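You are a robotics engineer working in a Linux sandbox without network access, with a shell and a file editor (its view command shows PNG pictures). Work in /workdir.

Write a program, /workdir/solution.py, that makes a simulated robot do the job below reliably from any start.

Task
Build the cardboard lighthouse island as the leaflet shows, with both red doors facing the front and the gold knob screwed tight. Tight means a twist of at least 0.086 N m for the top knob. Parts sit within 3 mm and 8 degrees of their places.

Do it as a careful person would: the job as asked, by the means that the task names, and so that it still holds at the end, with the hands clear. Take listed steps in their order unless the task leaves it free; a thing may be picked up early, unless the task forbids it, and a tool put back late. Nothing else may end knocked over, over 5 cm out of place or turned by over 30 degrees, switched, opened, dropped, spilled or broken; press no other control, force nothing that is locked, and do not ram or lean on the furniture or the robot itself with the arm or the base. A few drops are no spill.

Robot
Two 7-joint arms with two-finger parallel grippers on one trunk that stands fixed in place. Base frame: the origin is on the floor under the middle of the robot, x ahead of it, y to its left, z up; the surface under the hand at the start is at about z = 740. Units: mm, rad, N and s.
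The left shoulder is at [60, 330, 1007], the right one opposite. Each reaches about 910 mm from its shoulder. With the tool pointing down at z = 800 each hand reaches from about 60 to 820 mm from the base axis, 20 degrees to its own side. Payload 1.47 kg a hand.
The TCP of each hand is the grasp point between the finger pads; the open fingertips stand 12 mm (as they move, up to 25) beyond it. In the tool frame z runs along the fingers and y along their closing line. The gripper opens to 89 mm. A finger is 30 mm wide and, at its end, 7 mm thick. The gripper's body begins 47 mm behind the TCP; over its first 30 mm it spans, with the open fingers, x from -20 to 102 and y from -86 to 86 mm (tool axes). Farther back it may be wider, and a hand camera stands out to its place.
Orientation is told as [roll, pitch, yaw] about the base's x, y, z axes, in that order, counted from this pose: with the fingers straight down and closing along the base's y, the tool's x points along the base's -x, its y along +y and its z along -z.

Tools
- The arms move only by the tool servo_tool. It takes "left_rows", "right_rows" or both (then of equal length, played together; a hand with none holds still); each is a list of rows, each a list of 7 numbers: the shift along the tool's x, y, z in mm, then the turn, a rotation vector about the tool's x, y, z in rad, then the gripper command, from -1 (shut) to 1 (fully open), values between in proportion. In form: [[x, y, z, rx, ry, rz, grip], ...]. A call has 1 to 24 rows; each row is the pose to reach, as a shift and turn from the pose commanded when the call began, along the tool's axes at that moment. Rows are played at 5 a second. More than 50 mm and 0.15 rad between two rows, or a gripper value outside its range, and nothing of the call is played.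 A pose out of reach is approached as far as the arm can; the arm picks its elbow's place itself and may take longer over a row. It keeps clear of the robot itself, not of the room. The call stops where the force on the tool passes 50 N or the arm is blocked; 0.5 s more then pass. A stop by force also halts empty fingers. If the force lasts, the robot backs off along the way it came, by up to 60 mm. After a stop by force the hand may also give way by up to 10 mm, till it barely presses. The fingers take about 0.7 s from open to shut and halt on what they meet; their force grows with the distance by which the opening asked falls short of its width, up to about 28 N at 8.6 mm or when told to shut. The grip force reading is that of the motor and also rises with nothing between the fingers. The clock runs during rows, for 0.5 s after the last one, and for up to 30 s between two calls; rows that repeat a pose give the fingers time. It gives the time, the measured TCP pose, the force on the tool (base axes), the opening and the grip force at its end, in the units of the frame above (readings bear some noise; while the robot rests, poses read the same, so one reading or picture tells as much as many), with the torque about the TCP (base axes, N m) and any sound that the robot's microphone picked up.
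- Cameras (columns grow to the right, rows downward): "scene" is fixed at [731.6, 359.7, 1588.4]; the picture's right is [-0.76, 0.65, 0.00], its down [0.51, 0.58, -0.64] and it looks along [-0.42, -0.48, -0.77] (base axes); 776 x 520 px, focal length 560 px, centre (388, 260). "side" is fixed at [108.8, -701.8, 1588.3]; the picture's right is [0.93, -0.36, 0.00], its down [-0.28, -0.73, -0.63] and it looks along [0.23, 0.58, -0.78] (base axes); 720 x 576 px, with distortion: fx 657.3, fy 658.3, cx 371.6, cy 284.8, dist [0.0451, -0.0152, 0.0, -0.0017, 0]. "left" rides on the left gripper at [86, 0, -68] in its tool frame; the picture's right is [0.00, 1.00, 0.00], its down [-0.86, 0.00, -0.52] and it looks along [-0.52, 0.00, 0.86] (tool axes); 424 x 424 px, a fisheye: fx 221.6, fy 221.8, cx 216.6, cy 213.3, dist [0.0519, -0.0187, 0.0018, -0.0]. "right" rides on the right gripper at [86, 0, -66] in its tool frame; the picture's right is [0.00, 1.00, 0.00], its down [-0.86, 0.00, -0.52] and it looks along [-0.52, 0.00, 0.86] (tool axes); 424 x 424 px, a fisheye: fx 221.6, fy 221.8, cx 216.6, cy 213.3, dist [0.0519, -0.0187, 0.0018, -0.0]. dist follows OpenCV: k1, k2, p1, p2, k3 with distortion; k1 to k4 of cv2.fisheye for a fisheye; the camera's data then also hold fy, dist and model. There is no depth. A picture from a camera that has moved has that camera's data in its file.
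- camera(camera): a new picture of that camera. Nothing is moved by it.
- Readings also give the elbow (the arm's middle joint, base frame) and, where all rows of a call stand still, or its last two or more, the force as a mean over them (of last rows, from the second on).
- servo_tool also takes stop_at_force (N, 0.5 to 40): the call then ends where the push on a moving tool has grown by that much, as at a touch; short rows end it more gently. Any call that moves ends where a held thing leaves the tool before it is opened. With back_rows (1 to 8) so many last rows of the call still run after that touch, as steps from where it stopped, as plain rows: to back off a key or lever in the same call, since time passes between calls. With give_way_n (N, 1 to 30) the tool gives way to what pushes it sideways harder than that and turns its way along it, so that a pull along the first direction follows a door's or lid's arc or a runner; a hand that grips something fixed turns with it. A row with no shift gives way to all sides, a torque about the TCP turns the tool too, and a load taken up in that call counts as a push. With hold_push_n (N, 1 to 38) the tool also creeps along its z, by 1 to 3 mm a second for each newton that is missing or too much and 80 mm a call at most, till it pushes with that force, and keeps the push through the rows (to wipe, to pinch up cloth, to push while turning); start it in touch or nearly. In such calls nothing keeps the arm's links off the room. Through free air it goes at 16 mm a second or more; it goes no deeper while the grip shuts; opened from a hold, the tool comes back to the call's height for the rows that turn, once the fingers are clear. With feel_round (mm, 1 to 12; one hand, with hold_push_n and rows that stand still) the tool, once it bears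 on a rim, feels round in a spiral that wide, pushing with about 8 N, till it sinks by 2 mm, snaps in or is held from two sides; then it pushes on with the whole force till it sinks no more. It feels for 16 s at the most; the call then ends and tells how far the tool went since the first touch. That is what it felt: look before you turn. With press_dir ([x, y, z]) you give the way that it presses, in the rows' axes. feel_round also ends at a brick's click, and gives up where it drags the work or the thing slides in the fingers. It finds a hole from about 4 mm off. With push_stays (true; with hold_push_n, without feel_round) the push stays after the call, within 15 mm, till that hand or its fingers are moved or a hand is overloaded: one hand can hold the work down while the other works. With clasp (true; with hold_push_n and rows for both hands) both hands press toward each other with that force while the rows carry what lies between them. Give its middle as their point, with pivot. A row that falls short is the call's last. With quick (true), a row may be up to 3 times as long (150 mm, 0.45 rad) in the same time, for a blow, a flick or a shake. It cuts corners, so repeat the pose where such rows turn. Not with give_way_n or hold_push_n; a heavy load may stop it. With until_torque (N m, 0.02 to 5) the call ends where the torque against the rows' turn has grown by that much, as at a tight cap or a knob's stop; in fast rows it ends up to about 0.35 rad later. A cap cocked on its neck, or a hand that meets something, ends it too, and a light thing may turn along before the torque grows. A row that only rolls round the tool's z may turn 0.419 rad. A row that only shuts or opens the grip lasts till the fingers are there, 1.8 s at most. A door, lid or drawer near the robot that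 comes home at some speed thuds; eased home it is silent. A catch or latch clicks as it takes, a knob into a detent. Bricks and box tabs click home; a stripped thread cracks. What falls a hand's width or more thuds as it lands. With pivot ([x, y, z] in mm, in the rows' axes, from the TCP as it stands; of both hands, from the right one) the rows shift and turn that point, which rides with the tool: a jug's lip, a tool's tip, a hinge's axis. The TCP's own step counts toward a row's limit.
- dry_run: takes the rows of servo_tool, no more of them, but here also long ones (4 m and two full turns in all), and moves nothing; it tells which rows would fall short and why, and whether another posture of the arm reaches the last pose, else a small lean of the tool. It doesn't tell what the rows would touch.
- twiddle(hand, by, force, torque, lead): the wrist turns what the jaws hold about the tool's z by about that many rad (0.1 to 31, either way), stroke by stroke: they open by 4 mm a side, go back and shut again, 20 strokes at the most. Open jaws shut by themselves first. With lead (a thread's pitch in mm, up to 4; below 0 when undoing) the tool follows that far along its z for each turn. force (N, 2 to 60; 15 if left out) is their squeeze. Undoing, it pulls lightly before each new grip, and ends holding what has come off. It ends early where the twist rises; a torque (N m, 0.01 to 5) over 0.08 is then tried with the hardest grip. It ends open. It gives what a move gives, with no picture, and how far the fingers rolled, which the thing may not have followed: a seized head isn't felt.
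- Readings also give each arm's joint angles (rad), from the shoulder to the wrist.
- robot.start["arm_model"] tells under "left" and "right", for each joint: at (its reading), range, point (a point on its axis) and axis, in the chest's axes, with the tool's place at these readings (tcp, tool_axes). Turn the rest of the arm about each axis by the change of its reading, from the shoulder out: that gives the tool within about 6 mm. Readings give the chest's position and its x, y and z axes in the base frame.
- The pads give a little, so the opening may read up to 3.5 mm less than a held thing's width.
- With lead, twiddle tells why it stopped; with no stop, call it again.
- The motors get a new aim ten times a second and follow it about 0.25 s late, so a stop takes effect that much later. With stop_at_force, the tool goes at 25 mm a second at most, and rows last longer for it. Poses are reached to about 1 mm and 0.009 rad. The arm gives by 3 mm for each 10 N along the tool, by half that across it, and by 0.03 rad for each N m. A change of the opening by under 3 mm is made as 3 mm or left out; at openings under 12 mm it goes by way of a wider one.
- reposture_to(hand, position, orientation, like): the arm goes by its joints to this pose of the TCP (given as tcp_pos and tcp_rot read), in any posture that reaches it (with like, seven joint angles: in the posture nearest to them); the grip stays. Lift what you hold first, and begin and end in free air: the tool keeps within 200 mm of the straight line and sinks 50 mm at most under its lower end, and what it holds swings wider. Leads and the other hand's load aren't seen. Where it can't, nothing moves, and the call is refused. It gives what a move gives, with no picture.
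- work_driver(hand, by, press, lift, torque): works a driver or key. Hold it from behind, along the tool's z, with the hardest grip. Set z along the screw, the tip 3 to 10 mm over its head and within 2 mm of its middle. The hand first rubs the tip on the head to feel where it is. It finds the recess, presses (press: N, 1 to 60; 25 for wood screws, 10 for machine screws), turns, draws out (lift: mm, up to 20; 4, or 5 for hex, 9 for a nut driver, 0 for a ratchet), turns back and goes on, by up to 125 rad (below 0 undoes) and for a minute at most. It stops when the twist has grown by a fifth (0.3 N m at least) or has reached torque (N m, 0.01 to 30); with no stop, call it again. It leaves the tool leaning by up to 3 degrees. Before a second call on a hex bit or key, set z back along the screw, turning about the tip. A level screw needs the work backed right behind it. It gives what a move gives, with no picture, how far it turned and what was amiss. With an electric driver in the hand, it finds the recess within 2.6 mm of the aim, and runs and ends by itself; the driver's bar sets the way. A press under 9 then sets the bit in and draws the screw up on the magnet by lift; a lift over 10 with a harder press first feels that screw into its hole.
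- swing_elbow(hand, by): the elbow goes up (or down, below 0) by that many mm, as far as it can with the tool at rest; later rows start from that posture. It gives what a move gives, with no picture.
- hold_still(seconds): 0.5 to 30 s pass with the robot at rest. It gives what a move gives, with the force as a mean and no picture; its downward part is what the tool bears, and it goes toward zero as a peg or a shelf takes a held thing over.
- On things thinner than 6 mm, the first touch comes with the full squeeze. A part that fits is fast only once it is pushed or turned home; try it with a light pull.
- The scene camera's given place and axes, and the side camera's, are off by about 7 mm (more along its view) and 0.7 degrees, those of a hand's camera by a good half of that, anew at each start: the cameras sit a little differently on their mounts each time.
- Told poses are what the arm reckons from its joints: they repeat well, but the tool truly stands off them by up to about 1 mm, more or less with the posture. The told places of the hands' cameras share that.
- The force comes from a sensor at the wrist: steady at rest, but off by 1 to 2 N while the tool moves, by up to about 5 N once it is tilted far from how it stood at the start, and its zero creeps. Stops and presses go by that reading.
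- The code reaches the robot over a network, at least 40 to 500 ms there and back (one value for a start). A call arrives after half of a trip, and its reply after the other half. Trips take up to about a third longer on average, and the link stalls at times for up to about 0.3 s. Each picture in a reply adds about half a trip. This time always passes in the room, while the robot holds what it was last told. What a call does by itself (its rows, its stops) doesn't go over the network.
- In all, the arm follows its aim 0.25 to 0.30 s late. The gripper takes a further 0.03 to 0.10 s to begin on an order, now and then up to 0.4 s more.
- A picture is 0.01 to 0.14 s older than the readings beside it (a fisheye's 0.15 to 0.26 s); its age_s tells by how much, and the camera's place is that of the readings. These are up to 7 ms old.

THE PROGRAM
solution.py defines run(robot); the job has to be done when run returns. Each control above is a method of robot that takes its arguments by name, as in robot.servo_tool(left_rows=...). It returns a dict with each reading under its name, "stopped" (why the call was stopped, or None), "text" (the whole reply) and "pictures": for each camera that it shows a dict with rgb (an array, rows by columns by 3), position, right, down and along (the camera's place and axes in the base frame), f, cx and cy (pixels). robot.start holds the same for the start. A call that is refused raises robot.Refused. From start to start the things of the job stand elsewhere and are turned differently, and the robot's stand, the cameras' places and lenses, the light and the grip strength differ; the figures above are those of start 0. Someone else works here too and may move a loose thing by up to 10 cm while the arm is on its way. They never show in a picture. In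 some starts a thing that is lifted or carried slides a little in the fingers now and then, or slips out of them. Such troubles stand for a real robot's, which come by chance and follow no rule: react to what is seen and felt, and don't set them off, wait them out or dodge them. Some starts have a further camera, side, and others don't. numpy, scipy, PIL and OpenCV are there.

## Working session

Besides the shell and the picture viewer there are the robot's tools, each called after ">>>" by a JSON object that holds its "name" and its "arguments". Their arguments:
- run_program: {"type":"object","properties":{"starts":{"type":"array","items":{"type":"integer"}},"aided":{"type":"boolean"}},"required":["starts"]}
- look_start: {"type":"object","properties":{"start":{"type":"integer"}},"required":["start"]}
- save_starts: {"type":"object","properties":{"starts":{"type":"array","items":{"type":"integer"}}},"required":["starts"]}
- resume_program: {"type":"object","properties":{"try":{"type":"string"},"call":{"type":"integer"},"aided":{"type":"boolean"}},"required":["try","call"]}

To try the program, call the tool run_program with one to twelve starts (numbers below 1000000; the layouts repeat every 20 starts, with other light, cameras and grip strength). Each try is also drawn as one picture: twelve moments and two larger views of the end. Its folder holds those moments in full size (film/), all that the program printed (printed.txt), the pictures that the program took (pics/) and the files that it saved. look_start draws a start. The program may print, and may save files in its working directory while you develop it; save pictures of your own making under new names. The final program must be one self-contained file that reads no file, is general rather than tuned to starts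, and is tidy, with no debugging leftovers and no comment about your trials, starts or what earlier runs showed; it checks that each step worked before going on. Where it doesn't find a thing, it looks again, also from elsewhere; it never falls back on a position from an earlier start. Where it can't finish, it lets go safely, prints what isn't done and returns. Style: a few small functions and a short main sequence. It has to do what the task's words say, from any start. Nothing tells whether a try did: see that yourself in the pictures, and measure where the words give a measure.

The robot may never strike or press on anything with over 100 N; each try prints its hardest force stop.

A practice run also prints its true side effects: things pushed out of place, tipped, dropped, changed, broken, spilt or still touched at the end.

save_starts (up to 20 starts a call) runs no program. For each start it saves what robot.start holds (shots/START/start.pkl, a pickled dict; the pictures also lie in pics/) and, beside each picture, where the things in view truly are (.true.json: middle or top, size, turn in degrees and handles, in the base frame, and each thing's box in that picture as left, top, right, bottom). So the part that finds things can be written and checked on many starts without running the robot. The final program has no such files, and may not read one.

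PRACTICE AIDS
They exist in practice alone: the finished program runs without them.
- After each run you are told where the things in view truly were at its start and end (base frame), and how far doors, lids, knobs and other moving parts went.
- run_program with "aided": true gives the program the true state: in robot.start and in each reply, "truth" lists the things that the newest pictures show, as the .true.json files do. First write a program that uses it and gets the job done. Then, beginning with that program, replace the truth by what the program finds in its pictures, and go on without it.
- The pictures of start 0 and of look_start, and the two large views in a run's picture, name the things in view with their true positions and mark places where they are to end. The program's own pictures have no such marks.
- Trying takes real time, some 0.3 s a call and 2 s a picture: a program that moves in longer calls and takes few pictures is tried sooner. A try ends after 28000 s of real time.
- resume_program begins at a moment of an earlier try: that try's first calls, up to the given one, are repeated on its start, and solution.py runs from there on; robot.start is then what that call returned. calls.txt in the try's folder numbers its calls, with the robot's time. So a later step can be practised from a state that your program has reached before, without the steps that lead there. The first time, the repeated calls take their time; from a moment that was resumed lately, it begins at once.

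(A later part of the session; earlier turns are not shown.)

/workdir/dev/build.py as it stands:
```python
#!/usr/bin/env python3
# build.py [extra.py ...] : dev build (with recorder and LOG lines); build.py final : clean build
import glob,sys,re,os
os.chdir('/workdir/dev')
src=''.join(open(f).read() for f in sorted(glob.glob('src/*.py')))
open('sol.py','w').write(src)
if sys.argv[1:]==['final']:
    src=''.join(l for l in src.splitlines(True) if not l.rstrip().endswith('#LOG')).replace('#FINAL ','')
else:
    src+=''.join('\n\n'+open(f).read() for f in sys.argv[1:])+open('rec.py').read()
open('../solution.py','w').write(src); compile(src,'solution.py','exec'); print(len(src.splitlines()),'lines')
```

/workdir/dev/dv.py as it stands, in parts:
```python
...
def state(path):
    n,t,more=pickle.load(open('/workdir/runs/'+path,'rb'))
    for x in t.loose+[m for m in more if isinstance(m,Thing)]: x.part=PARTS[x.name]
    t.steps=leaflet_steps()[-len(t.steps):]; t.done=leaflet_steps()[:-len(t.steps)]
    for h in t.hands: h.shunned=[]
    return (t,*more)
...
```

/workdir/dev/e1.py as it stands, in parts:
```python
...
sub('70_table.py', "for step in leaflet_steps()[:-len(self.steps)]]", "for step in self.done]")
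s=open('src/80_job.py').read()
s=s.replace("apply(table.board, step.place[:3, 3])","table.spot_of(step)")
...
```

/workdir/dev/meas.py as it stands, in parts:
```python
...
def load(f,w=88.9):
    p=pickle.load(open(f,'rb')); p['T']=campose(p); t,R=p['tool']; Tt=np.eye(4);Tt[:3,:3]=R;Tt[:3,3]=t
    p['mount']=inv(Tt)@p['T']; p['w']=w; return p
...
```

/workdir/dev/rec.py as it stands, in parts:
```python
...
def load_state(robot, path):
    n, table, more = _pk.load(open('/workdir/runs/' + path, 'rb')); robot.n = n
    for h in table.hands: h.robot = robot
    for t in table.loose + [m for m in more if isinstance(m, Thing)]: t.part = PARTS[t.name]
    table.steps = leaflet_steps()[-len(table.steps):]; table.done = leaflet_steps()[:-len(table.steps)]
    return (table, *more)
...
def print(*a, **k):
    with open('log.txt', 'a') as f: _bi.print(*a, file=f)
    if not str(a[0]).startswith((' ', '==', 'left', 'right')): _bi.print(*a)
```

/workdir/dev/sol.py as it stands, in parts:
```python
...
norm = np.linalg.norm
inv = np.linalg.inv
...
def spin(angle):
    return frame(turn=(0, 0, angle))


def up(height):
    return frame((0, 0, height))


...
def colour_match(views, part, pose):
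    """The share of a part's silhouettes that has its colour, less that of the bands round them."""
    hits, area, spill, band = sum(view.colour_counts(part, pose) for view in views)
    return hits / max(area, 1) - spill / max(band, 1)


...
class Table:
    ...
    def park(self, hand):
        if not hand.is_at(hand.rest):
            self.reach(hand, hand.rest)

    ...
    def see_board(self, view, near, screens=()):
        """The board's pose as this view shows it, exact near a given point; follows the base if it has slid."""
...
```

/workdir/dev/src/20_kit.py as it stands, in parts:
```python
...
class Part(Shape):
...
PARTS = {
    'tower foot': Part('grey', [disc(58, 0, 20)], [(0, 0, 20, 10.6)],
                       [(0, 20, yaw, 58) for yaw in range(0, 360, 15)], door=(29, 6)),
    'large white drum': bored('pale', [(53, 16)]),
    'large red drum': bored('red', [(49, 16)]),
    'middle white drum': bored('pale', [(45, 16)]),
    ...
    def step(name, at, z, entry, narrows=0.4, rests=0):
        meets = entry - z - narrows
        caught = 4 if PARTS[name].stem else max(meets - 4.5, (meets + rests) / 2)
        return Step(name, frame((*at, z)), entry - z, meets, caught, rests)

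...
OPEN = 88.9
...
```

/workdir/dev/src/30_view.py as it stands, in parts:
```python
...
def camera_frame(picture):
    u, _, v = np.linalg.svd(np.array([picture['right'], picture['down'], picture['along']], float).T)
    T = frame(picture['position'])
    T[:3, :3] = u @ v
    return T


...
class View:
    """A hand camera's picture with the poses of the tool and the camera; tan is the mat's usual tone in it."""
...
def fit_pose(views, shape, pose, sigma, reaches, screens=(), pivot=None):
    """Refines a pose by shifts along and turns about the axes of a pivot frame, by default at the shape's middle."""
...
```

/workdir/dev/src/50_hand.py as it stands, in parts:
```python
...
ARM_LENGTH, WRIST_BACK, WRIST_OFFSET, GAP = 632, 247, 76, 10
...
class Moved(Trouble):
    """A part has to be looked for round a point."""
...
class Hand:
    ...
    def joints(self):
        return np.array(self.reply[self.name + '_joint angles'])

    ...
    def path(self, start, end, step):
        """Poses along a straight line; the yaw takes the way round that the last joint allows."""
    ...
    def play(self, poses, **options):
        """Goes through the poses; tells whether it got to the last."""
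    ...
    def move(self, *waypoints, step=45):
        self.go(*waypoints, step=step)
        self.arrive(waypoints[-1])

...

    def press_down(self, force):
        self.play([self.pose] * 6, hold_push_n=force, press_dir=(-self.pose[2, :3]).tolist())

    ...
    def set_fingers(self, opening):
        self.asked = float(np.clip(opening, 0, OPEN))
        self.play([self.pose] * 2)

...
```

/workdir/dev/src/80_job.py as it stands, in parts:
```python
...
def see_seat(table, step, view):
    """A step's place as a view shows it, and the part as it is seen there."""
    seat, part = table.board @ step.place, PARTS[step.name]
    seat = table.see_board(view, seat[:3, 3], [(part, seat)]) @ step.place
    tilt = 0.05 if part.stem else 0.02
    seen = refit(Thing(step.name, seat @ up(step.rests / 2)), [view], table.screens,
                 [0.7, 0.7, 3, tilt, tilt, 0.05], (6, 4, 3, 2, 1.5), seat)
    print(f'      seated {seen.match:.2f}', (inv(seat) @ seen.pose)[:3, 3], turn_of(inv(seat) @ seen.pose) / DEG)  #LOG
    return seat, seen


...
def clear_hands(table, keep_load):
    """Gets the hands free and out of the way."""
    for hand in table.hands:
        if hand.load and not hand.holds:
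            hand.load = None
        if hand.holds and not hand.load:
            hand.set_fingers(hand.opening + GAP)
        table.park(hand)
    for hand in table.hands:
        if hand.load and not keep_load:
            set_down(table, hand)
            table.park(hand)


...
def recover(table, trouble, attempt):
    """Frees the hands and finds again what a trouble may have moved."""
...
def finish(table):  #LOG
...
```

```bash
cd /workdir/dev; cat src/30_view.py; grep -n "" ../runs/037_start127/log.txt | awk '/== fir/{c++} c==2' | head -60
```

```text
# ---------------------------------------------------------------- pictures and edge fitting

HUES = {'tan': (0, 0.03), 'pale': (-0.18, -0.22), 'red': (0.75, -0.12), 'orange': (0.37, 0.49), 'yellow': (0, 0.7),
        'green': (-0.62, 0.24), 'blue': (-0.7, -0.55)}


def camera_frame(picture):
    u, _, v = np.linalg.svd(np.array([picture['right'], picture['down'], picture['along']], float).T)
    T = frame(picture['position'])
    T[:3, :3] = u @ v
    return T


def sample(image, pixels):
    pixels = np.asarray(pixels, np.float32)
    rows = pixels.reshape(len(pixels), -1, 2)
    return cv2.remap(image, rows, None, cv2.INTER_LINEAR).reshape(pixels.shape[:-1] + image.shape[2:])


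def grown(mask, pixels):
    return ndimage.binary_dilation(mask, iterations=pixels)


class View:
    """A hand camera's picture with the poses of the tool and the camera; tan is the mat's usual tone in it."""

    def __init__(self, picture, tool, mount, opening, tan=None):
        self.lens = {key: picture[key] for key in ('f', 'fy', 'cx', 'cy', 'dist')}
        self.rgb = picture['rgb'].astype(np.float32)
        self.tool, self.camera, self.tan = tool, tool @ mount, tan
        self.screens = [(Shape(fingers(round(opening)) + [PALM]), tool)]

    def contrast(self):
        """Brightness and two colour differences at twice the size, for finding edges."""
        red, green, blue = np.moveaxis(self.rgb, -1, 0)
        contrast = np.dstack([(red + green + blue) / 3, (red - green) * 1.2, (blue - (red + green) / 2) * 1.2])
        return cv2.resize(contrast, None, fx=2, fy=2, interpolation=cv2.INTER_CUBIC)

    def tones(self):
        """Two measures of hue and one of brightness for each pixel."""
        smooth = cv2.GaussianBlur(self.rgb, (0, 0), 0.7)
        red, green, blue = np.moveaxis(np.log(smooth + 4) + 0.45 * (smooth / 255) ** 6, -1, 0)
        return np.dstack([red - green, green - blue, (red + green + blue) / 3])

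    def mat_tones(self, board):
        points = apply(board, grid((-200, 140), (-350, 350), 0, 8).reshape(-1, 3))
        return sample(self.tones(), self.pixels(points))[self.sees(points, [(BASE, board), (LEAFLET, board)])]

    def colours(self):
        """A mask for each colour of the parts, judged against the tan of the mat."""
        tone = self.tones() - self.tan
        near = tone[(norm(tone[..., :2], axis=-1) < 0.07) & (abs(tone[..., 2]) < 0.7)]
        tone = tone - (np.median(near, 0) if len(near) > 3000 else 0)
        nearest = np.argmin([norm(tone[..., :2] - hue, axis=-1) for hue in HUES.values()], 0)
        masks = {name: nearest == i for i, name in enumerate(HUES)}
        masks['gold'] = norm(tone[..., :2] - (0.1, 0.47), axis=-1) < 0.23
        masks['black'] = masks['pale'] & (tone[..., 2] < -0.3)
        masks['grey'] = masks['pale'] & (abs(tone[..., 2] + 0.2) < 0.75)
        cool = masks['tan'] & (tone[..., :2].sum(-1) < -0.1) & (tone[..., 2] > -0.55)
        seam = grown(masks['blue'], 4) & grown(masks['tan'] & ~cool, 4)
        masks['cream'] = (cool | masks['pale'] & (tone[..., 2] > -1)) & ~seam
        masks['pale'] &= tone[..., 2] > -0.55
        bright = np.log(self.rgb[..., 1] + 4)
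        grain = cv2.GaussianBlur(abs(bright - cv2.GaussianBlur(bright, (0, 0), 1.5)), (0, 0), 2.5)
        patches = ndimage.label(ndimage.binary_opening(masks['green'] & (grain < 0.03), iterations=4))[0]
        shore = grown(ndimage.binary_opening(masks['blue'], iterations=2), 8)
        lawn = (patches > 0) & (np.bincount(patches.ravel(), 1 + 8 * shore.ravel())[patches] > 2500)
        masks['fir'] = masks['green'] & ~grown(lawn, 4)
        return {name: mask.astype(np.uint8) for name, mask in masks.items()}

    def project(self, points):
        """Pixels of points given in the camera's frame."""
        lens, k = self.lens, self.lens['dist']
        off_axis = np.hypot(points[..., 0], points[..., 1]) + 1e-9
        angle = np.arctan2(off_axis, points[..., 2]).clip(0, 1.6)
        bent = angle * (1 + k[0] * angle ** 2 + k[1] * angle ** 4 + k[2] * angle ** 6 + k[3] * angle ** 8)
        return points[..., :2] * (bent / off_axis)[..., None] * (lens['f'], lens['fy']) + (lens['cx'], lens['cy'])

    def pixels(self, points):
        return self.project(apply(inv(self.camera), points))

    def sees(self, points, screens=()):
        """Which points lie in the picture, hidden neither by the hand nor by (shape, pose) screens."""
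        pixels, size = self.pixels(points), np.array(self.rgb.shape[1::-1])
        seen = (norm(pixels - size / 2, axis=1) < 0.53 * size[0]) & ((pixels > 4) & (pixels < size - 5)).all(1)
        for shape, pose in [*self.screens, *screens]:
            back = inv(pose)
            seen[seen] = ~shape.hides(apply(back, points[seen]), apply(back, self.camera[:3, 3]))
        return seen

    def colour_counts(self, part, pose):
        """The pixels of a part's colour and all pixels, in its silhouette and in a band round it, but for the stem."""
        def silhouette(solids):
            filled = np.zeros(mask.shape, np.uint8)
            for pixels in solids:
                cv2.fillConvexPoly(filled, cv2.convexHull(np.int32((pixels - low) * 16)), 1, shift=4)
            return filled

        corners = [self.pixels(apply(pose, solid.corners)) for solid in part.solids]
        body, stem = corners[:len(part.coloured)], corners[len(part.coloured):]
        low = np.maximum(np.vstack(body).min(0).astype(int) - 5, 0)
        high = np.maximum(np.vstack(body).max(0).astype(int) + 6, 0)
        mask = self.colours[part.colour][low[1]:high[1], low[0]:high[0]]
        if min(mask.shape) < 8:
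            return np.zeros(4)
        inside = silhouette(body)
        band = cv2.dilate(inside, np.ones((7, 7))) - inside
        inside, band = (region > silhouette(stem) for region in (inside, band))
        return np.array([mask[inside].sum(), inside.sum(), mask[band].sum(), band.sum()], float)

    def edges(self, pixels, normals, reach):
        """The offset (px) and strength of the likeliest edge along each normal."""
        steps = np.arange(-reach - 1, reach + 1.01, 0.25)
        line = pixels[:, None] + steps[:, None] * normals[:, None]
        along = (normals[:, ::-1] * (1, -1))[:, None]
        profile = sum(sample(self.contrast, (line + a * along) * 2 + 0.5) for a in (-0.8, 0, 0.8)) / 3
        slope, steps = norm(profile[:, 6:] - profile[:, :-6], axis=-1), steps[4:-4]
        peaks = (slope[:, 1:-1] >= slope[:, :-2]) & (slope[:, 1:-1] >= slope[:, 2:])
        merit = peaks * slope[:, 1:-1] * np.exp(-(steps / reach) ** 2)
        best, row = merit.argmax(1), np.arange(len(pixels))
        a, b, c = (slope[row, best + i] for i in range(3))
        fine = np.clip(0.5 * (a - c) / np.minimum(a - 2 * b + c, -1e-6), -1, 1)
        return steps[best] + 0.25 * fine, b * peaks[row, best]


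def match_outline(view, shape, to_camera, screens, reach):
    """A shape's visible outline points, the picture's edges next to them, the normals and weights."""
    eye = inv(to_camera)[:3, 3]
    distance = norm(eye - shape.corners.mean(0))
    points, directions = shape.outline(eye, max(distance / 130, np.ptp(shape.corners, axis=0).max() / 90))
    seen = view.sees(apply(view.camera @ to_camera, points), screens)
    points, directions = points[seen], directions[seen]
    if not len(points):
        return points, np.zeros((0, 2)), np.zeros((0, 2)), np.zeros(0), np.zeros(0)
    pixels = view.project(apply(to_camera, points))
    tangents = view.project(apply(to_camera, points + 0.2 * directions)) - pixels
    normals = unit(tangents)[:, ::-1] * (1, -1)
    offsets, strengths = view.edges(pixels, normals, reach)
    return points, pixels + offsets[:, None] * normals, normals, np.clip((strengths - 3) / 18, 0, 1), offsets


def fit(sights, placing, sigma, reaches):
    """Fits parameters with prior 0 +- sigma to the edges in (view, shape, screens) sights.

    placing(parameters) gives each shape's pose in its camera's frame. Returns the parameters and, for each
    outline point, how well it lies on an edge (0 to 1)."""
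    sigma = np.asarray(sigma, float)
    x = np.zeros(len(sigma))

    def misses(at):
        return np.concatenate([((view.project(apply(T, m[0])) - m[1]) * m[2]).sum(1)
                               for (view, _, _), T, m in zip(sights, placing(at * sigma), matches)])

    for reach in reaches:
        matches = [match_outline(view, shape, T, screens, reach)
                   for (view, shape, screens), T in zip(sights, placing(x * sigma))]
        trust, miss = np.concatenate([m[3] for m in matches]), misses(x)
        if len(miss) < 10:
            return x * sigma, np.zeros(1)
        slopes = np.stack([misses(x + step) - miss for step in 1e-3 * np.eye(len(x))], 1) / 1e-3
        step = np.zeros(len(x))
        for _ in range(6):
            weights = trust / (1 + ((miss + slopes @ step) / (0.25 * reach)) ** 2) / (0.4 * reach) ** 2
            step = -np.linalg.solve(slopes.T @ (slopes * weights[:, None]) + np.eye(len(x)),
                                    slopes.T @ (weights * miss) + x)
        x += step
    return x * sigma, np.sqrt(trust) * np.exp(-((miss + slopes @ step) / 0.7) ** 2)


def fit_pose(views, shape, pose, sigma, reaches, screens=(), pivot=None):
    """Refines a pose by shifts along and turns about the axes of a pivot frame, by default at the shape's middle."""
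    pivot = frame(apply(pose, shape.middle)) if pivot is None else pivot
    before, after = [inv(view.camera) @ pivot for view in views], inv(pivot) @ pose

    def placing(x):
        moved = frame(x[:3], x[3:]) @ after
        return [T @ moved for T in before]

    x, support = fit([(view, shape, screens) for view in views], placing, sigma, reaches)
    return pivot @ frame(x[:3], x[3:]) @ after, support


def spot_base(view):
    """The board's rough pose from the blue sea and the green island in it, or None."""
    step = 3
    plane = grid((50, 950), (-600, 600), MAT_GUESS + SEA, step)
    red, green, blue = np.moveaxis(sample(view.rgb, view.pixels(plane)) + 8, -1, 0)
    sea, land = (blue > 1.5 * red) & (blue > 1.1 * green), (green > 1.3 * red) & (green > 1.1 * blue)
    both = cv2.morphologyEx((sea | land).astype(np.uint8), cv2.MORPH_CLOSE, np.ones((3, 3)))
    count, labels = cv2.connectedComponents(cv2.morphologyEx(both, cv2.MORPH_OPEN, np.ones((5, 5))))
    worth = [min((sea & (labels == i)).sum(), (land & (labels == i)).sum()) for i in range(1, count)]
    if max(worth, default=0) * step ** 2 < 8000:
        return None
    patch = labels == 1 + np.argmax(worth)
    middle, size, angle = cv2.minAreaRect(plane[patch & sea][:, :2].astype(np.float32))
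    if abs(max(size) - 249) > 30 or abs(min(size) - 179) > 25:
        return None
    yaw = angle * DEG + (np.pi / 2 if size[0] > size[1] else 0)
    if (plane[patch & land][:, :2].mean(0) - middle) @ (np.cos(yaw), np.sin(yaw)) < 0:
        yaw += np.pi
    return frame((*middle, MAT_GUESS), (0, 0, wrap(yaw)))


def fit_mount(sights, told, error_of):
    """The camera's place on the hand, the errors of the joints' readings and the board's pose.

    sights are (view, the board's pose in its camera, weight); error_of gives what joint errors do to a view."""
    def unpack(x):
        return told @ frame(4 * x[:3], 0.007 * x[3:6]), 0.002 * x[6:13], start @ frame(x[13:16], (0, 0, x[16] / 100))

    def misses(x):
        mount, errors, board = unpack(x)
        gaps = [(inv(board) @ error_of(view, errors) @ view.tool @ mount @ seen, w) for view, seen, w in sights]
        return np.concatenate([x[:13], x[15:16]] + [w * np.r_[T[:3, 3] / 0.4, turn_of(T) / 0.004] for T, w in gaps])

    start = sights[0][0].camera @ sights[0][1]
    start = frame((*start[:2, 3], MAT_GUESS), (0, 0, yaw_of(start)))
    return unpack(optimize.least_squares(misses, np.zeros(17), loss='soft_l1').x)


def calibrate_views(views, told, error_of):
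    """Sets the views' cameras right; returns the camera's place on the hand and the board's pose, or None."""
    guesses = [spot_base(view) for view in views[:4]]
    for doubt, reaches in (10, (8, 6, 4, 3, 2, 1.5)), (3, (5, 4, 3, 2, 1.5)), (2, (3, 2, 1.5)):
        fits = [(view, *fit_pose([view], BASE, guess, [doubt] * 3 + [0.015] * 3, reaches))
                for view, guess in zip(views, guesses) if guess is not None]
        sights = [(view, inv(view.camera) @ pose, min(support.sum() / 700, 1))
                  for view, pose, support in fits if support.mean() > 0.6]
        if len(sights) < 3:
            return None
        mount, errors, board = fit_mount(sights, told, error_of)
        for view in views:
            view.camera = error_of(view, errors) @ view.tool @ mount
        guesses = [board] * len(views)
    print('   calibration', np.round([s.mean() for _, _, s in fits], 2), errors * 1000, board[:3, 3], mount[:3, 3])  #LOG
    return mount, board
290:== fir tree 553 1583
291:      again fir tree 0.54>0.62 [ 0.01  0.04 -0.24]
292:   plan None right cost 0.9 match 0.62 lean 1 wound 180 [ 0.  0. 48.] [ 625.9 -305.2  785.6] tilt 1
293:      grip 32 31.2 10.5 [-0.1, 0.8, -0.3]
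294:      weight 0.2
295:   DROP fir tree [512.37 -88.63 849.69] board [518.43 -52.24 748.94] None
296:Trouble with the fir tree: the fir tree slipped out.
297:      again chimney pot 0.61>0.56 [-0.12  0.15 -0.  ]
298:      new fir tree 0.57 [ 490.54 -143.69  783.97] 114
299:      board 0.68 n 1605 [ 0.04 -0.08  0.69] [-2.27  0.49 -0.04]
300:      seated 0.00 [-0.03  0.05  0.4 ] [-0.06  0.65 -0.16]
301:      again fir tree 0.57>0.52 [0.47 0.14 0.  ]
302:   plan hand_over right cost 2.7 match 0.52 lean 36 wound 148 [ 2.  0. 18.] [ 491.  -143.6  784. ] tilt 114
303:      grip 6 6.1 27.0 [0.1, 1.5, 0.3]
304:      held 0.74/0.74 [-0.4  0.3 -0.2  0.1 -0.7 -0.2] 6.1
305:      offered 0.44 [-1.27 -1.47  0.11] [60, 60] 168 233
306:      grip 32 31.9 11.2 [0.6, 0.7, 0.4]
307:      held 0.35/0.35 [-0.8  0.7 -0.7  0.1 -0.3  0. ] 31.2
308:      board 0.53 n 1318 [ 0.21 -0.72  0.5 ] [-2.96  2.78 -0.4 ]
309:      push left 0.0 lowest -0.3 meets 11.6 [-0.01 -0.47] [-0.2, 0.3, 0.5]
310:      board 0.58 n 1438 [-0.31 -0.09  0.06] [-3.21  3.71  0.18]
311:      seated 0.17 [0.04 0.06 0.17] [ 0.42  0.06 -0.35]
312:      board 0.63 n 1776 [0.24 0.68 0.54] [-4.01  4.92 -1.76]
313:      seated 0.00 [ 0.26 -0.21  0.38] [-0.1   0.05  0.12]
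314:      board 0.58 n 1384 [ 0.19 -0.47  0.22] [-2.51  7.49 -0.38]
315:      seated 0.21 [ 0.09 -0.03  2.2 ] [-0.94 -0.52  0.07]
316:      board 0.58 n 1392 [-0.86  0.38  0.11] [-6.36 -2.39  0.26]
317:      seated 0.13 [-0.28 -0.62  1.33] [0.2  0.83 0.06]
318:Trouble with the fir tree: the fir tree is not at its place.
319:      again chimney pot 0.56>0.59 [ 0.16 -0.1  -0.  ]
320:      new fir tree 0.40 [513.18 -88.91 799.1 ] 0
321:      board 0.70 n 1200 [0.29 0.1  0.34] [-1.8   2.37  2.46]
322:      seated 0.00 [-0.04  0.01  0.32] [ 0.56  0.05 -0.23]
323:      again fir tree 0.40>0.38 [ 0.1  -0.15  0.59]
324:      new fir tree 0.38 [513.28 -89.06 799.69] 1
325:   plan None right cost 1.7 match 0.38 lean 15 wound 170 [ 2.  0. 46.] [513.3 -89.1 799.7] tilt 1
326:      grip 32 31.2 9.9 [0.0, 0.4, -0.6]
327:      weight 0.4
328:      held 0.67/0.67 [0.3 0.4 0.2 0.3 0.2 0.1] 31.2
329:      board 0.62 n 1384 [ 1.05 -0.13  0.24] [-4.4   5.09  1.43]
330:      push left -0.5 lowest -1.0 meets 11.6 [0.04 0.35] [0.0, 0.3, 0.5]
331:      board 0.65 n 1468 [-0.06  0.12 -0.02] [-3.76  5.44 -0.21]
332:      seated 0.57 [-0.18  0.52 -0.13] [ 0.2  -0.02 -0.76]
333:== chimney pot 646 1865
334:      again chimney pot 0.59>0.68 [ 0.33  0.06 -0.  ]
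335:   plan None right cost 3.2 match 0.68 lean 8 wound 84 [-8.  0. 30.] [ 640.9 -207.4  756.9] tilt 0
336:      grip 15 14.8 15.7 [-0.4, 0.4, -0.4]
337:      held 0.53/0.53 [ 0.5  0.6  0.5 -0.  -0.1 -0. ] 14.8
338:      board 0.70 n 1400 [-0.32 -0.23 -0.24] [-1.76  3.4  -1.32]
339:      push left -0.1 lowest -1.0 meets 11.6 [0.17 0.36] [-1.5, 0.4, 3.7]
340:      board 0.74 n 1496 [ 0.13 -0.19 -0.07] [-2.42  2.12  1.06]
341:      seated 0.59 [-0.31  0.36 -0.59] [0.21 0.09 0.02]
342:== chimney pot 662 1907
343:      again chimney pot 0.50>0.59 [ 0.36 -0.92 -0.  ]
344:   plan None left cost 1.4 match 0.59 lean 0 wound 173 [-9.  0. 27.] [382.2 286.9 756.9] tilt 0
345:      grip 15 14.8 16.9 [0.2, 0.2, 0.5]
346:      held 0.44/0.44 [-0.4  0.7 -0.4  0.  -0.1  0. ] 14.4
347:      board 0.60 n 1232 [-1.31  0.52  0.06] [-4.96 -2.57 -1.54]
348:      push left 11.4 lowest -0.2 meets 11.6 [ 0.59 -0.57] [-0.9, 1.0, 4.4]
349:      held 0.43/0.43 [ 0.1  0.2  0.1  0.  -0.1 -0. ] 14.4
```

```bash
cd /workdir/dev; cat > t58.py <<'E'
from dv import *
import os,io,contextlib,re
def light_records(run):
    f=open(f'/workdir/runs/{run}/rec.pkl','rb'); i=0
    while True:
        try: r=pickle.load(f)
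        except EOFError: return
        if isinstance(r[2],str): continue
        yield i,r; i+=1
for run in sys.argv[1:]:
    st=dict(map(int,l.split()) for l in open(f'/workdir/runs/{run}/states.txt'))
    if 2 not in st: continue
    tabs={k:state(f'{run}/state_{k}.pkl')[0] for k in (4,3,2)}
    op={'left':OPEN,'right':OPEN}; out={4:[],3:[]}
    for i,(k,kw,rep) in light_records(run):
        if k!='camera':
            if 'left_grip_width' in rep: op={n:rep[n+'_grip_width'] for n in op}
            continue
        for s in 4,3:
            if st[s]<i<=st[s-1]:
                t=tabs[s]; h=t.hands[kw['camera']=='right']; p=rep['pictures'][h.name]
                v=View(p,camera_frame(p)@inv(h.told_mount),h.mount,op[h.name],h.tan); step=t.steps[0]
                seat=t.board@step.place; part=PARTS[step.name]
                if norm((v.tool-seat)[:2,3])>40 or v.tool[2,3]-seat[2,3]>200 or op[h.name]<35 and abs(op[h.name]-31)<2: continue
                try:
                    with contextlib.redirect_stdout(io.StringIO()): seat=t.see_board(v,seat[:3,3],[(part,seat)])@step.place
                except Trouble: continue
                pose,sup=fit_pose([v],part,seat,[0.7,0.7,3,.05,.05,.05],(6,4,3,2,1.5),t.screens,seat)
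                out[s].append(f'{i}:s{sup.mean():.2f}/c{colour_match([v],part,pose):.2f}/n{len(sup)}')
    for s in 4,3: print(run,s,' '.join(out[s]),flush=True)
E
time python3 t58.py 037_start122 037_start127 037_start129 037_start136 037_start138 036_start136 036_start124 033_start115 033_start108 033_start109 033_start110 033_start111 032_start103 032_start106
```

```text
037_start122 4 625:s0.42/c0.33/n357
037_start122 3 656:s0.15/c-0.17/n285 676:s0.12/c0.03/n315 705:s0.44/c0.02/n336 707:s0.59/c0.00/n277 709:s0.42/c0.05/n309 712:s0.50/c0.17/n305 718:s0.59/c0.33/n254 720:s0.49/c0.36/n250 722:s0.41/c0.27/n248 724:s0.35/c0.00/n314 790:s0.48/c0.41/n255
037_start127 4 553:s0.61/c0.42/n342
037_start127 3 574:s0.14/c0.00/n238 576:s0.18/c0.00/n247 578:s0.18/c0.00/n236 581:s0.11/c-0.01/n294 607:s0.29/c0.32/n375 610:s0.56/c0.00/n277 614:s0.36/c0.32/n312 616:s0.37/c0.12/n311 622:s0.64/c0.42/n239 624:s0.65/c0.45/n242 626:s0.50/c0.53/n244 628:s0.39/c0.00/n295 630:s0.54/c0.38/n311 632:s0.57/c0.69/n321 646:s0.65/c0.75/n359
037_start129 4 525:s0.64/c0.63/n358
037_start129 3 546:s0.13/c0.03/n250 548:s0.14/c0.01/n251 550:s0.12/c-0.05/n252 553:s0.12/c-0.05/n311 559:s0.12/c-0.12/n246 580:s0.37/c0.35/n375 583:s0.65/c0.39/n283
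037_start136 4 480:s0.54/c0.01/n353 483:s0.62/c0.43/n270
037_start136 3 504:s0.65/c0.36/n246 506:s0.54/c0.39/n247 508:s0.52/c0.24/n248 511:s0.67/c0.23/n300
037_start138 4 530:s0.55/c0.71/n352
037_start138 3 553:s0.35/c0.52/n346
036_start136 4 482:s0.47/c0.00/n349 485:s0.61/c0.40/n272
036_start136 3 505:s0.51/c0.57/n328
036_start124 4 1162:s0.43/c0.78/n359
036_start124 3 1189:s0.11/c0.02/n243 1191:s0.16/c0.09/n250 1193:s0.11/c-0.00/n245 1196:s0.09/c0.02/n312 1198:s0.13/c0.08/n287 1200:s0.12/c0.02/n286 1222:s0.56/c0.63/n332
033_start115 4 420:s0.35/c-0.28/n221 423:s0.63/c0.55/n268
033_start115 3 446:s0.54/c0.60/n325
033_start108 4 476:s0.54/c0.20/n363
033_start108 3 497:s0.54/c0.62/n337
033_start109 4 499:s0.52/c0.27/n323
033_start109 3 520:s0.43/c0.58/n327
033_start110 4 440:s0.12/c0.00/n270 468:s0.44/c0.75/n331
033_start110 3 491:s0.60/c0.62/n324
033_start111 4 460:s0.03/c0.00/n251 490:s0.52/c0.85/n355
033_start111 3 521:s0.56/c0.57/n330
032_start103 4 688:s0.13/c0.00/n229 717:s0.35/c0.40/n354 719:s0.58/c0.32/n245
032_start103 3 741:s0.42/c0.02/n333 744:s0.75/c0.27/n273
032_start106 4 418:s0.63/c0.10/n373 421:s0.71/c0.47/n283
032_start106 3 441:s0.44/c0.56/n363
real	0m18.801s
user	0m17.443s
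sys	0m1.057s
```

```bash
cd /workdir/dev; python3 - <<'E'
def sub(f,a,b):
    s=open(f).read(); assert s.count(a)==1,(f,a,s.count(a)); open(f,'w').write(s.replace(a,b))
sub('src/80_job.py','''    """A step's place as a view shows it, and the part as it is seen there."""''','''    """A step's place as a view shows it, and the part as it is seen there; a tree may look as green as the island."""''')
sub('src/80_job.py','''[0.7, 0.7, 3, tilt, tilt, 0.05], (6, 4, 3, 2, 1.5), seat)''','''[0.7, 0.7, 3, tilt, tilt, 0.05], (6, 4, 3, 2, 1.5), seat, least_colour=0.3 * (part.colour == 'fir'))''')
sub('src/50_hand.py','''    def press_down(self, force):''','''    def unwind(self):
        """Rises and rolls back if the last joint is at its end, where the arm can hardly move."""
        if abs(self.joints[6]) > 2.9:
            roll = 0.1 * self.side * np.sign(self.joints[6])
            self.play([up(8 * i) @ self.pose @ spin(roll * i) for i in range(1, 7)], stop_at_force=4)

    def press_down(self, force):''')
sub('src/80_job.py','''            hand.set_fingers(hand.opening + GAP)
        table.park(hand)''','''            hand.set_fingers(hand.opening + GAP)
        hand.unwind()
        table.park(hand)''')
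E
cat > x.py <<'E'
def run(robot):
    t, = load_state(robot, '037_start113/state_4.pkl')
    for h in t.hands:
        h.reply = robot.start; h.goal, h.shunned = None, []
    h = t.hands[1]; h.asked = 0; h.load = None
    t.loose = [x for x in t.loose if not (x.name == 'fir tree' and norm(x.middle - (602, -220, 764)) < 20)]
    print('   joints', h.joints, [x.name for x in t.loose])
    try:
        recover(t, Moved('slipped', h.pose[:3, 3]), 1)
    except Trouble as e:
        print('T', e)
    print('   joints', h.joints)
    finish(t)
E
python3 build.py x.py; python3 lint.py | tail; cat ../runs/037_start113/states.txt | tail -2; python3 - <<'E'
import sys; sys.path.insert(0,'/workdir/dev')
from dv import *
t,=state('037_start113/state_4.pkl'); print([(x.name,x.middle) for x in t.loose])
E
```

```text
1959 lines
long 1758 201 print(f'   plan {plan.hand.name} cost {plan.cost:.1f} lean', round(nor
long 1780 123 print(f'      twiddle {rolled:.1f} gap {gap:.1f} match {seen.match:.2f
long 1929 135 s._r = r; s.start = r.start; s.Refused = r.Refused; s.n = 0; s.f = ope
big fit 25
big see_load 26
big hand_over 25
big notice 25
unused attr __defaults__
unused attr __module__
undefined set()
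5 399
4 417
[('chimney pot', array([ 297.66, -197.22,  756.87])), ('fir tree', array([ 478.03, -421.62,  780.47])), ('chimney pot', array([531.12, 235.38, 756.86])), ('fir tree', array([ 601.19, -219.55,  763.9 ]))]
```

>>> {"name": "resume_program", "arguments": {"try": "037_start113", "call": 429}}

```text
start 113: the program ran to its end; ended at 1639 s after 149 calls; force stops 0; side effects: none; picture: runs/038_start113/film.png
truly, at the start (base frame, mm): tower foot middle [408.0, 98.0, 759.0], turned 76.0 degrees; large white drum middle [490.0, 185.0, 757.0], turned -90.0 degrees; large red drum middle [278.0, -295.0, 757.0], turned -77.0 degrees; middle white drum middle [490.0, -295.0, 757.0], turned -90.0 degrees; middle red drum middle [363.0, 239.0, 757.0], turned 98.0 degrees; small white drum middle [405.0, 185.0, 757.0], turned -90.0 degrees; small red drum middle [405.0, -359.0, 757.0], turned 47.0 degrees; gallery disc middle [297.0, 150.0, 755.0], turned -4.0 degrees; lantern drum middle [292.0, -439.0, 759.0], turned -179.0 degrees; tower roof middle [513.0, 74.0, 757.0], turned 75.0 degrees; cottage middle [429.0, -277.0, 761.0], turned -67.0 degrees; cottage roof middle [385.0, -474.0, 755.0], turned 50.0 degrees; chimney pot middle [532.0, 236.0, 757.0], turned -117.0 degrees; chimney pot middle [298.0, -197.0, 757.0], turned -42.0 degrees; fir tree middle [604.0, -221.0, 765.0], turned -138.0 degrees; fir tree middle [478.0, -421.0, 777.0], turned 177.0 degrees
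truly, at the end (base frame, mm): tower foot middle [499.0, -42.0, 791.0], turned -90.0 degrees; large white drum middle [499.0, -42.0, 809.0], turned -152.0 degrees; large red drum middle [498.0, -41.0, 825.0], turned -12.0 degrees; middle white drum middle [499.0, -42.0, 841.0], turned -21.0 degrees; middle red drum middle [499.0, -42.0, 857.0], turned 19.0 degrees; small white drum middle [499.0, -42.0, 873.0], turned -135.0 degrees; small red drum middle [499.0, -42.0, 889.0], turned 71.0 degrees; gallery disc middle [499.0, -42.0, 903.0], turned -9.0 degrees; lantern drum middle [499.0, -42.0, 919.0], turned -128.0 degrees; tower roof middle [499.0, -42.0, 937.0], turned 74.0 degrees; cottage middle [519.0, -140.0, 793.0], turned -91.0 degrees; cottage roof middle [519.0, -140.0, 813.0], turned -91.0 degrees; chimney pot middle [519.0, -155.0, 829.0], turned 164.0 degrees; chimney pot middle [519.0, -125.0, 829.0], turned 0.0 degrees; fir tree middle [441.0, -85.0, 797.0], turned 106.0 degrees; fir tree middle [461.0, -139.0, 797.0], turned -154.0 degrees
Trouble with the fir tree: the fir tree had to be drawn into the open.
Trouble with the fir tree: the fir tree had to be drawn into the open.
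The lighthouse island is built.
```

```bash
cd /workdir; cat runs/038_start113/log.txt | cut -c1-170 | head -70
```

```text
   joints [ 1.49  0.72 -1.72  2.32 -1.58 -1.41  3.06] ['chimney pot', 'fir tree', 'chimney pot']
      again chimney pot 0.64>0.53 [ 0.51  0.13 -0.  ]
      new fir tree 0.34 [499.88 -85.77 800.05] 59
   joints [ 0.36 -0.08  0.15  2.18  0.02  1.04  1.9 ]
== fir tree 428 1145
      again fir tree 0.34>0.30 [-0.24  0.08 -0.06]
      new fir tree 0.30 [499.65 -85.7  799.99] 54
   drag right [491.69 -99.48 835.35] [-32.65 -13.52   0.  ] [ 35.24 -20.35   0.  ]
Trouble with the fir tree: the fir tree had to be drawn into the open.
      again chimney pot 0.53>0.51 [ 0.27  0.21 -0.  ]
      new fir tree 0.35 [500.39 -85.44 800.26] 57
      board 0.71 n 1405 [0.01 0.1  0.27] [3.43 1.12 0.63]
      seated 0.04 [-0.1   0.06 -0.55] [-0.63 -0.88  0.01]
      again fir tree 0.35>0.26 [-0.13  0.1  -0.5 ]
      new fir tree 0.26 [500.26 -85.35 799.76] 56
   drag right [ 500.26 -101.25  834.74] [-32.65 -13.52   0.  ] [40.69  0.    0.  ]
Trouble with the fir tree: the fir tree had to be drawn into the open.
      again chimney pot 0.51>0.56 [-0.15 -0.06 -0.  ]
      new fir tree 0.39 [474.25 -82.4  795.9 ] 114
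      board 0.75 n 1204 [ 0.31  0.09 -0.02] [ 2.31  0.7  -0.97]
      seated 0.07 [ 0.16 -0.13  1.2 ] [ 1.69  0.04 -0.03]
      again fir tree 0.39>0.29 [0.13 0.41 0.  ]
      new fir tree 0.29 [474.38 -81.98 795.9 ] 114
   plan hand_over right cost 7.4 match 0.29 lean 52 wound 74 [ 1.  0. 26.] [474.4 -82.  795.9] tilt 114
      grip 6 5.7 22.0 [0.5, 0.2, -0.3]
      held 0.65/0.65 [-0.5  0.3  0.7  0.1  1.5  0.5] 5.7
      offered 0.62 [ 0.24 -2.36 -0.63] [60, 56] 170 292
      grip 32 31.5 9.1 [-0.4, -0.2, -0.1]
      held 0.54/0.54 [-0.2  0.4 -0.2 -0.1 -0.5  0.1] 31.2
      board 0.63 n 961 [-1.25  0.11  0.12] [-0.5   3.71 -0.67]
      push left 0.0 lowest -1.0 meets 11.6 [0.3  0.15] [-0.5, 0.0, 1.3]
      board 0.66 n 1227 [ 0.08 -0.07  0.12] [ 1.99  5.09 -0.02]
      seated 0.51 [ 0.63  0.95 -0.08] [ 1.78 -1.49  0.88]
== fir tree 504 1495
      again fir tree 0.69>0.64 [ 0.14  0.25 -0.88]
   plan None right cost 0.9 match 0.64 lean 0 wound 183 [ 0.  0. 48.] [ 478.2 -421.4  779.6] tilt 0
      grip 32 31.2 6.7 [0.1, 0.3, 0.0]
      weight 0.3
      held 0.50/0.50 [-0.3  0.3 -0.3 -0.  -0.2 -0. ] 31.2
      board 0.74 n 1142 [ 1.1  -0.31  0.06] [0.35 1.13 0.72]
      push left 0.3 lowest -1.0 meets 11.6 [0.83 0.1 ] [-0.9, -0.3, 2.8]
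      board 0.73 n 1313 [ 0.07 -0.   -0.21] [-0.34  1.1   0.74]
      seated 0.53 [0.17 0.26 0.6 ] [-0.07  0.33  0.91]
== chimney pot 527 1548
      again chimney pot 0.56>0.73 [-0.07 -0.09 -0.  ]
   plan None right cost 1.1 match 0.73 lean 0 wound 177 [ 0.  0. 27.] [ 298.2 -197.   756.9] tilt 0
      grip 15 14.4 17.0 [0.1, 0.3, 0.0]
      held 0.63/0.63 [ 0.2  0.3  0.2 -0.  -0.2 -0. ] 14.4
      board 0.71 n 1187 [ 0.22 -0.2  -0.34] [ 1.17  1.   -2.33]
      push left 0.5 lowest -0.4 meets 11.6 [0.5  0.52] [-1.7, -0.5, 4.0]
      board 0.71 n 1304 [-0.1   0.26 -0.42] [0.71 1.3  0.77]
      seated 0.70 [ 0.49 -0.06 -0.32] [-0.43 -0.25  0.04]
== chimney pot 543 1585
      again chimney pot 0.70>0.65 [ 0.03  0.03 -0.  ]
   plan None left cost 1.4 match 0.65 lean 0 wound 179 [-9.  0. 27.] [531.2 235.4 756.9] tilt 0
      grip 15 14.4 18.1 [-0.9, -0.2, 0.2]
      held 0.54/0.54 [-0.   0.3 -0.   0.  -0.1  0. ] 14.4
      board 0.65 n 1309 [ 0.58 -0.25  2.1 ] [-2.82 -2.14  0.9 ]
      push left -1.3 lowest -1.0 meets 11.6 [0.14 0.73] [-3.4, 3.9, 4.6]
      board 0.63 n 1471 [-1.28  0.08 -0.52] [ 0.17 -1.1  -0.71]
      seated 0.55 [ 0.01  0.34 -1.07] [0.05 0.45 0.91]
The lighthouse island is built.
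```

View /workdir/runs/038_start113/film.png

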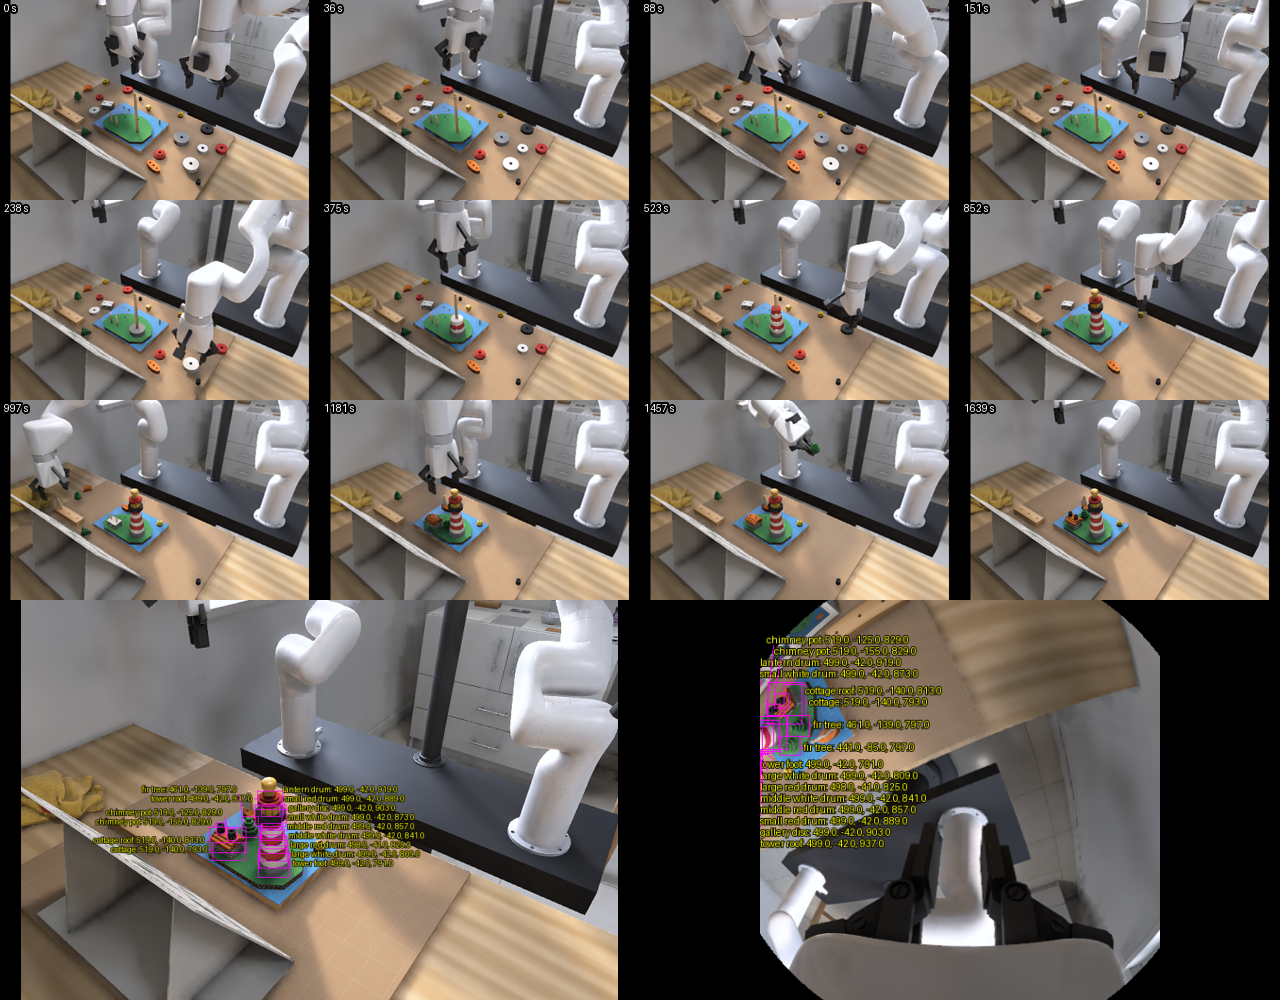

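```bash
cd /workdir/dev; cp -r src src_038; python3 build.py final; python3 lint.py; grep -n "LOG\|FINAL\|open(\|pickle\|truth\|start [0-9]" ../solution.py; sed -n 1,190p ../solution.py
```

```text
1878 lines
big fit 25
big see_load 25
unused run
undefined set()
import collections
import contextlib
import functools
import itertools

import cv2
import numpy as np
from scipy import ndimage, optimize
from scipy.spatial import ConvexHull
from scipy.spatial.transform import Rotation

# ---------------------------------------------------------------- frames (4 x 4, mm)

DEG = np.pi / 180
norm = np.linalg.norm
inv = np.linalg.inv


def frame(shift=(0, 0, 0), turn=(0, 0, 0)):
    T = np.eye(4)
    T[:3, :3] = cv2.Rodrigues(np.array(turn, float))[0]
    T[:3, 3] = shift
    return T


def spin(angle):
    return frame(turn=(0, 0, angle))


def up(height):
    return frame((0, 0, height))


def apply(T, points):
    return np.asarray(points) @ T[:3, :3].T + T[:3, 3]


def turn_of(T):
    return Rotation.from_matrix(T[:3, :3]).as_rotvec()


def yaw_of(T):
    return np.arctan2(T[1, 0], T[0, 0])


def tilt_of(T):
    return np.arccos(np.clip(T[2, 2], -1, 1))


def wrap(angle):
    return (angle + np.pi) % (2 * np.pi) - np.pi


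def unit(v):
    return v / np.maximum(norm(v, axis=-1, keepdims=True), 1e-9)


def turn_between(a, b):
    """The shortest turn, as a rotation vector, from one direction to another."""
    axis = np.cross(a, b)
    return unit(axis + (1e-9, 0, 0)) * np.arctan2(norm(axis), np.dot(a, b))


def grid(xs, ys, z, step):
    x, y = np.meshgrid(np.arange(*xs, step), np.arange(*ys, step), indexing='ij')
    return np.dstack([x, y, np.full(x.shape, float(z))])


DOWN = frame(turn=(0, np.pi, 0))

# ---------------------------------------------------------------- shapes


class Solid:
    """A convex body, kept as its faces' planes and its edges."""

    def __init__(self, corners):
        hull = ConvexHull(corners)
        self.corners, self.triangles = hull.points[hull.vertices], hull.points[hull.simplices]
        areas = norm(np.cross(*np.diff(self.triangles, axis=1).swapaxes(0, 1)), axis=1)
        self.middle = np.average(self.triangles.mean(1), 0, areas)
        self.radius = norm(self.corners - self.middle, axis=1).max()
        self.planes = hull.equations[np.unique(hull.equations.round(4), axis=0, return_index=True)[1]]
        face, k = np.nonzero(hull.neighbors > np.arange(len(hull.neighbors))[:, None])
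        sides = hull.equations[np.stack([face, hull.neighbors[face, k]], 1)]
        ends = hull.points[np.stack([hull.simplices[face, (k + 1) % 3], hull.simplices[face, (k + 2) % 3]], 1)]
        cosine = (sides[:, 0, :3] * sides[:, 1, :3]).sum(1)
        real = cosine < 0.99999
        self.ends, self.sides, self.sharp = ends[real], sides[real], cosine[real] < 0.5

    def edges_seen(self, eye):
        facing = self.sides @ np.append(eye, 1) > 0
        return self.ends[(facing[:, 0] != facing[:, 1]) | (facing[:, 0] & self.sharp)]

    def hides(self, points, eye):
        """Which points have this body between them and the eye."""
        rays = eye - points
        along = np.clip(((self.middle - points) * rays).sum(1) / (rays * rays).sum(1), 0, 1)
        near = norm(points + along[:, None] * rays - self.middle, axis=1) < self.radius
        depth = points[near] @ self.planes[:, :3].T + self.planes[:, 3] + 0.05
        rate = rays[near] @ self.planes[:, :3].T
        crossing = -depth / np.where(abs(rate) < 1e-9, 1e-9, rate)
        enter = np.where(rate < -1e-9, crossing, 0).max(1, initial=0)
        near[near] = enter < np.where(rate >= -1e-9, crossing, 1).min(1, initial=1)
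        return near

    def depth(self, points):
        """How deep the points lie inside; below zero outside."""
        return -(points @ self.planes[:, :3].T + self.planes[:, 3]).max(1)

    def surface(self, spacing):
        count = int(2 * self.radius / spacing) + 1
        mix = np.array([(i, j, count - i - j) for i in range(count + 1) for j in range(count + 1 - i)]) / count
        points = (mix @ self.triangles).reshape(-1, 3)
        return np.vstack([self.corners, points[np.unique((points / spacing).round(), axis=0, return_index=True)[1]]])

    def top(self, pose, points, wider=0):
        """The height of the posed body's upper surface over the points' x and y; -inf beside it."""
        planes = self.planes @ inv(pose)
        planes[:, 3] -= wider * norm(planes[:, :2], axis=1)
        rise = np.where(abs(planes[:, 2]) < 1e-6, 1e-6, planes[:, 2])
        heights = -(points[..., :2] @ planes[:, :2].T + planes[:, 3]) / rise
        top = heights[..., rise > 0].min(-1)
        return np.where(top >= heights[..., rise < 0].max(-1), top, -np.inf)


def ring(radius, z, at=(0, 0), count=36):
    angles = np.arange(count) * 2 * np.pi / count
    radius *= 2 / (1 + np.cos(np.pi / count))
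    return np.c_[at[0] + radius * np.cos(angles), at[1] + radius * np.sin(angles), np.full(count, float(z))]


def turned(profile, at=(0, 0)):
    """A round body from (diameter, z) pairs."""
    count = 36 if max(d for d, _ in profile) > 12 else 16
    return Solid(np.vstack([ring(d / 2, z, at, count) for d, z in profile]))


def disc(diameter, bottom, top, at=(0, 0)):
    return turned([(diameter, bottom), (diameter, top)], at)


def prism(polygon, bottom, top):
    return Solid([(x, y, z) for x, y in polygon for z in (bottom, top)])


def box(xs, ys, zs):
    return prism([(x, y) for x in xs for y in ys], *zs)


class Shape:
    """Solids and the rims of the holes (x, y, z, diameter) in their tops."""

    def __init__(self, solids, holes=()):
        self.solids, self.holes = solids, holes
        self.corners = np.vstack([s.corners for s in solids])
        self.middle = (self.corners.min(0) + self.corners.max(0)) / 2
        rims = [ring(d / 2, z, (x, y), 16) for x, y, z, d in holes]
        self.rims = [np.stack([r, np.roll(r, 1, 0)], 1) for r in rims]

    def points(self):
        return np.vstack([solid.surface(5) for solid in self.solids])

    def joined(self, other, pose):
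        """This shape with another that stands upright in it."""
        holes = [(*apply(pose, hole[:3]), hole[3]) for hole in other.holes]
        return Shape(self.solids + [Solid(apply(pose, s.corners)) for s in other.solids], [*self.holes, *holes])

    def hides(self, points, eye):
        return np.any([s.hides(points, eye) for s in self.solids], 0)

    def outline(self, eye, spacing):
        """Evenly spaced points on the edges that the eye sees, and the edges' directions."""
        ends = np.vstack([s.edges_seen(eye) for s in self.solids] + self.rims)
        lengths = norm(ends[:, 1] - ends[:, 0], axis=1)
        total = np.cumsum(lengths)
        marks = np.arange(spacing / 2, total[-1], spacing)
        i = np.searchsorted(total, marks)
        directions = (ends[i, 1] - ends[i, 0]) / lengths[i, None]
        points = ends[i, 1] - directions * (total[i] - marks)[:, None]
        seen = ~self.hides(points, eye)
        return points[seen], directions[seen]


# ---------------------------------------------------------------- the kit
# A part's frame lies in the middle of its underside, z up, a door facing -x.
# The board's frame lies on the mat under the middle of the sea, x away from the front.

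ROUND = 24
```

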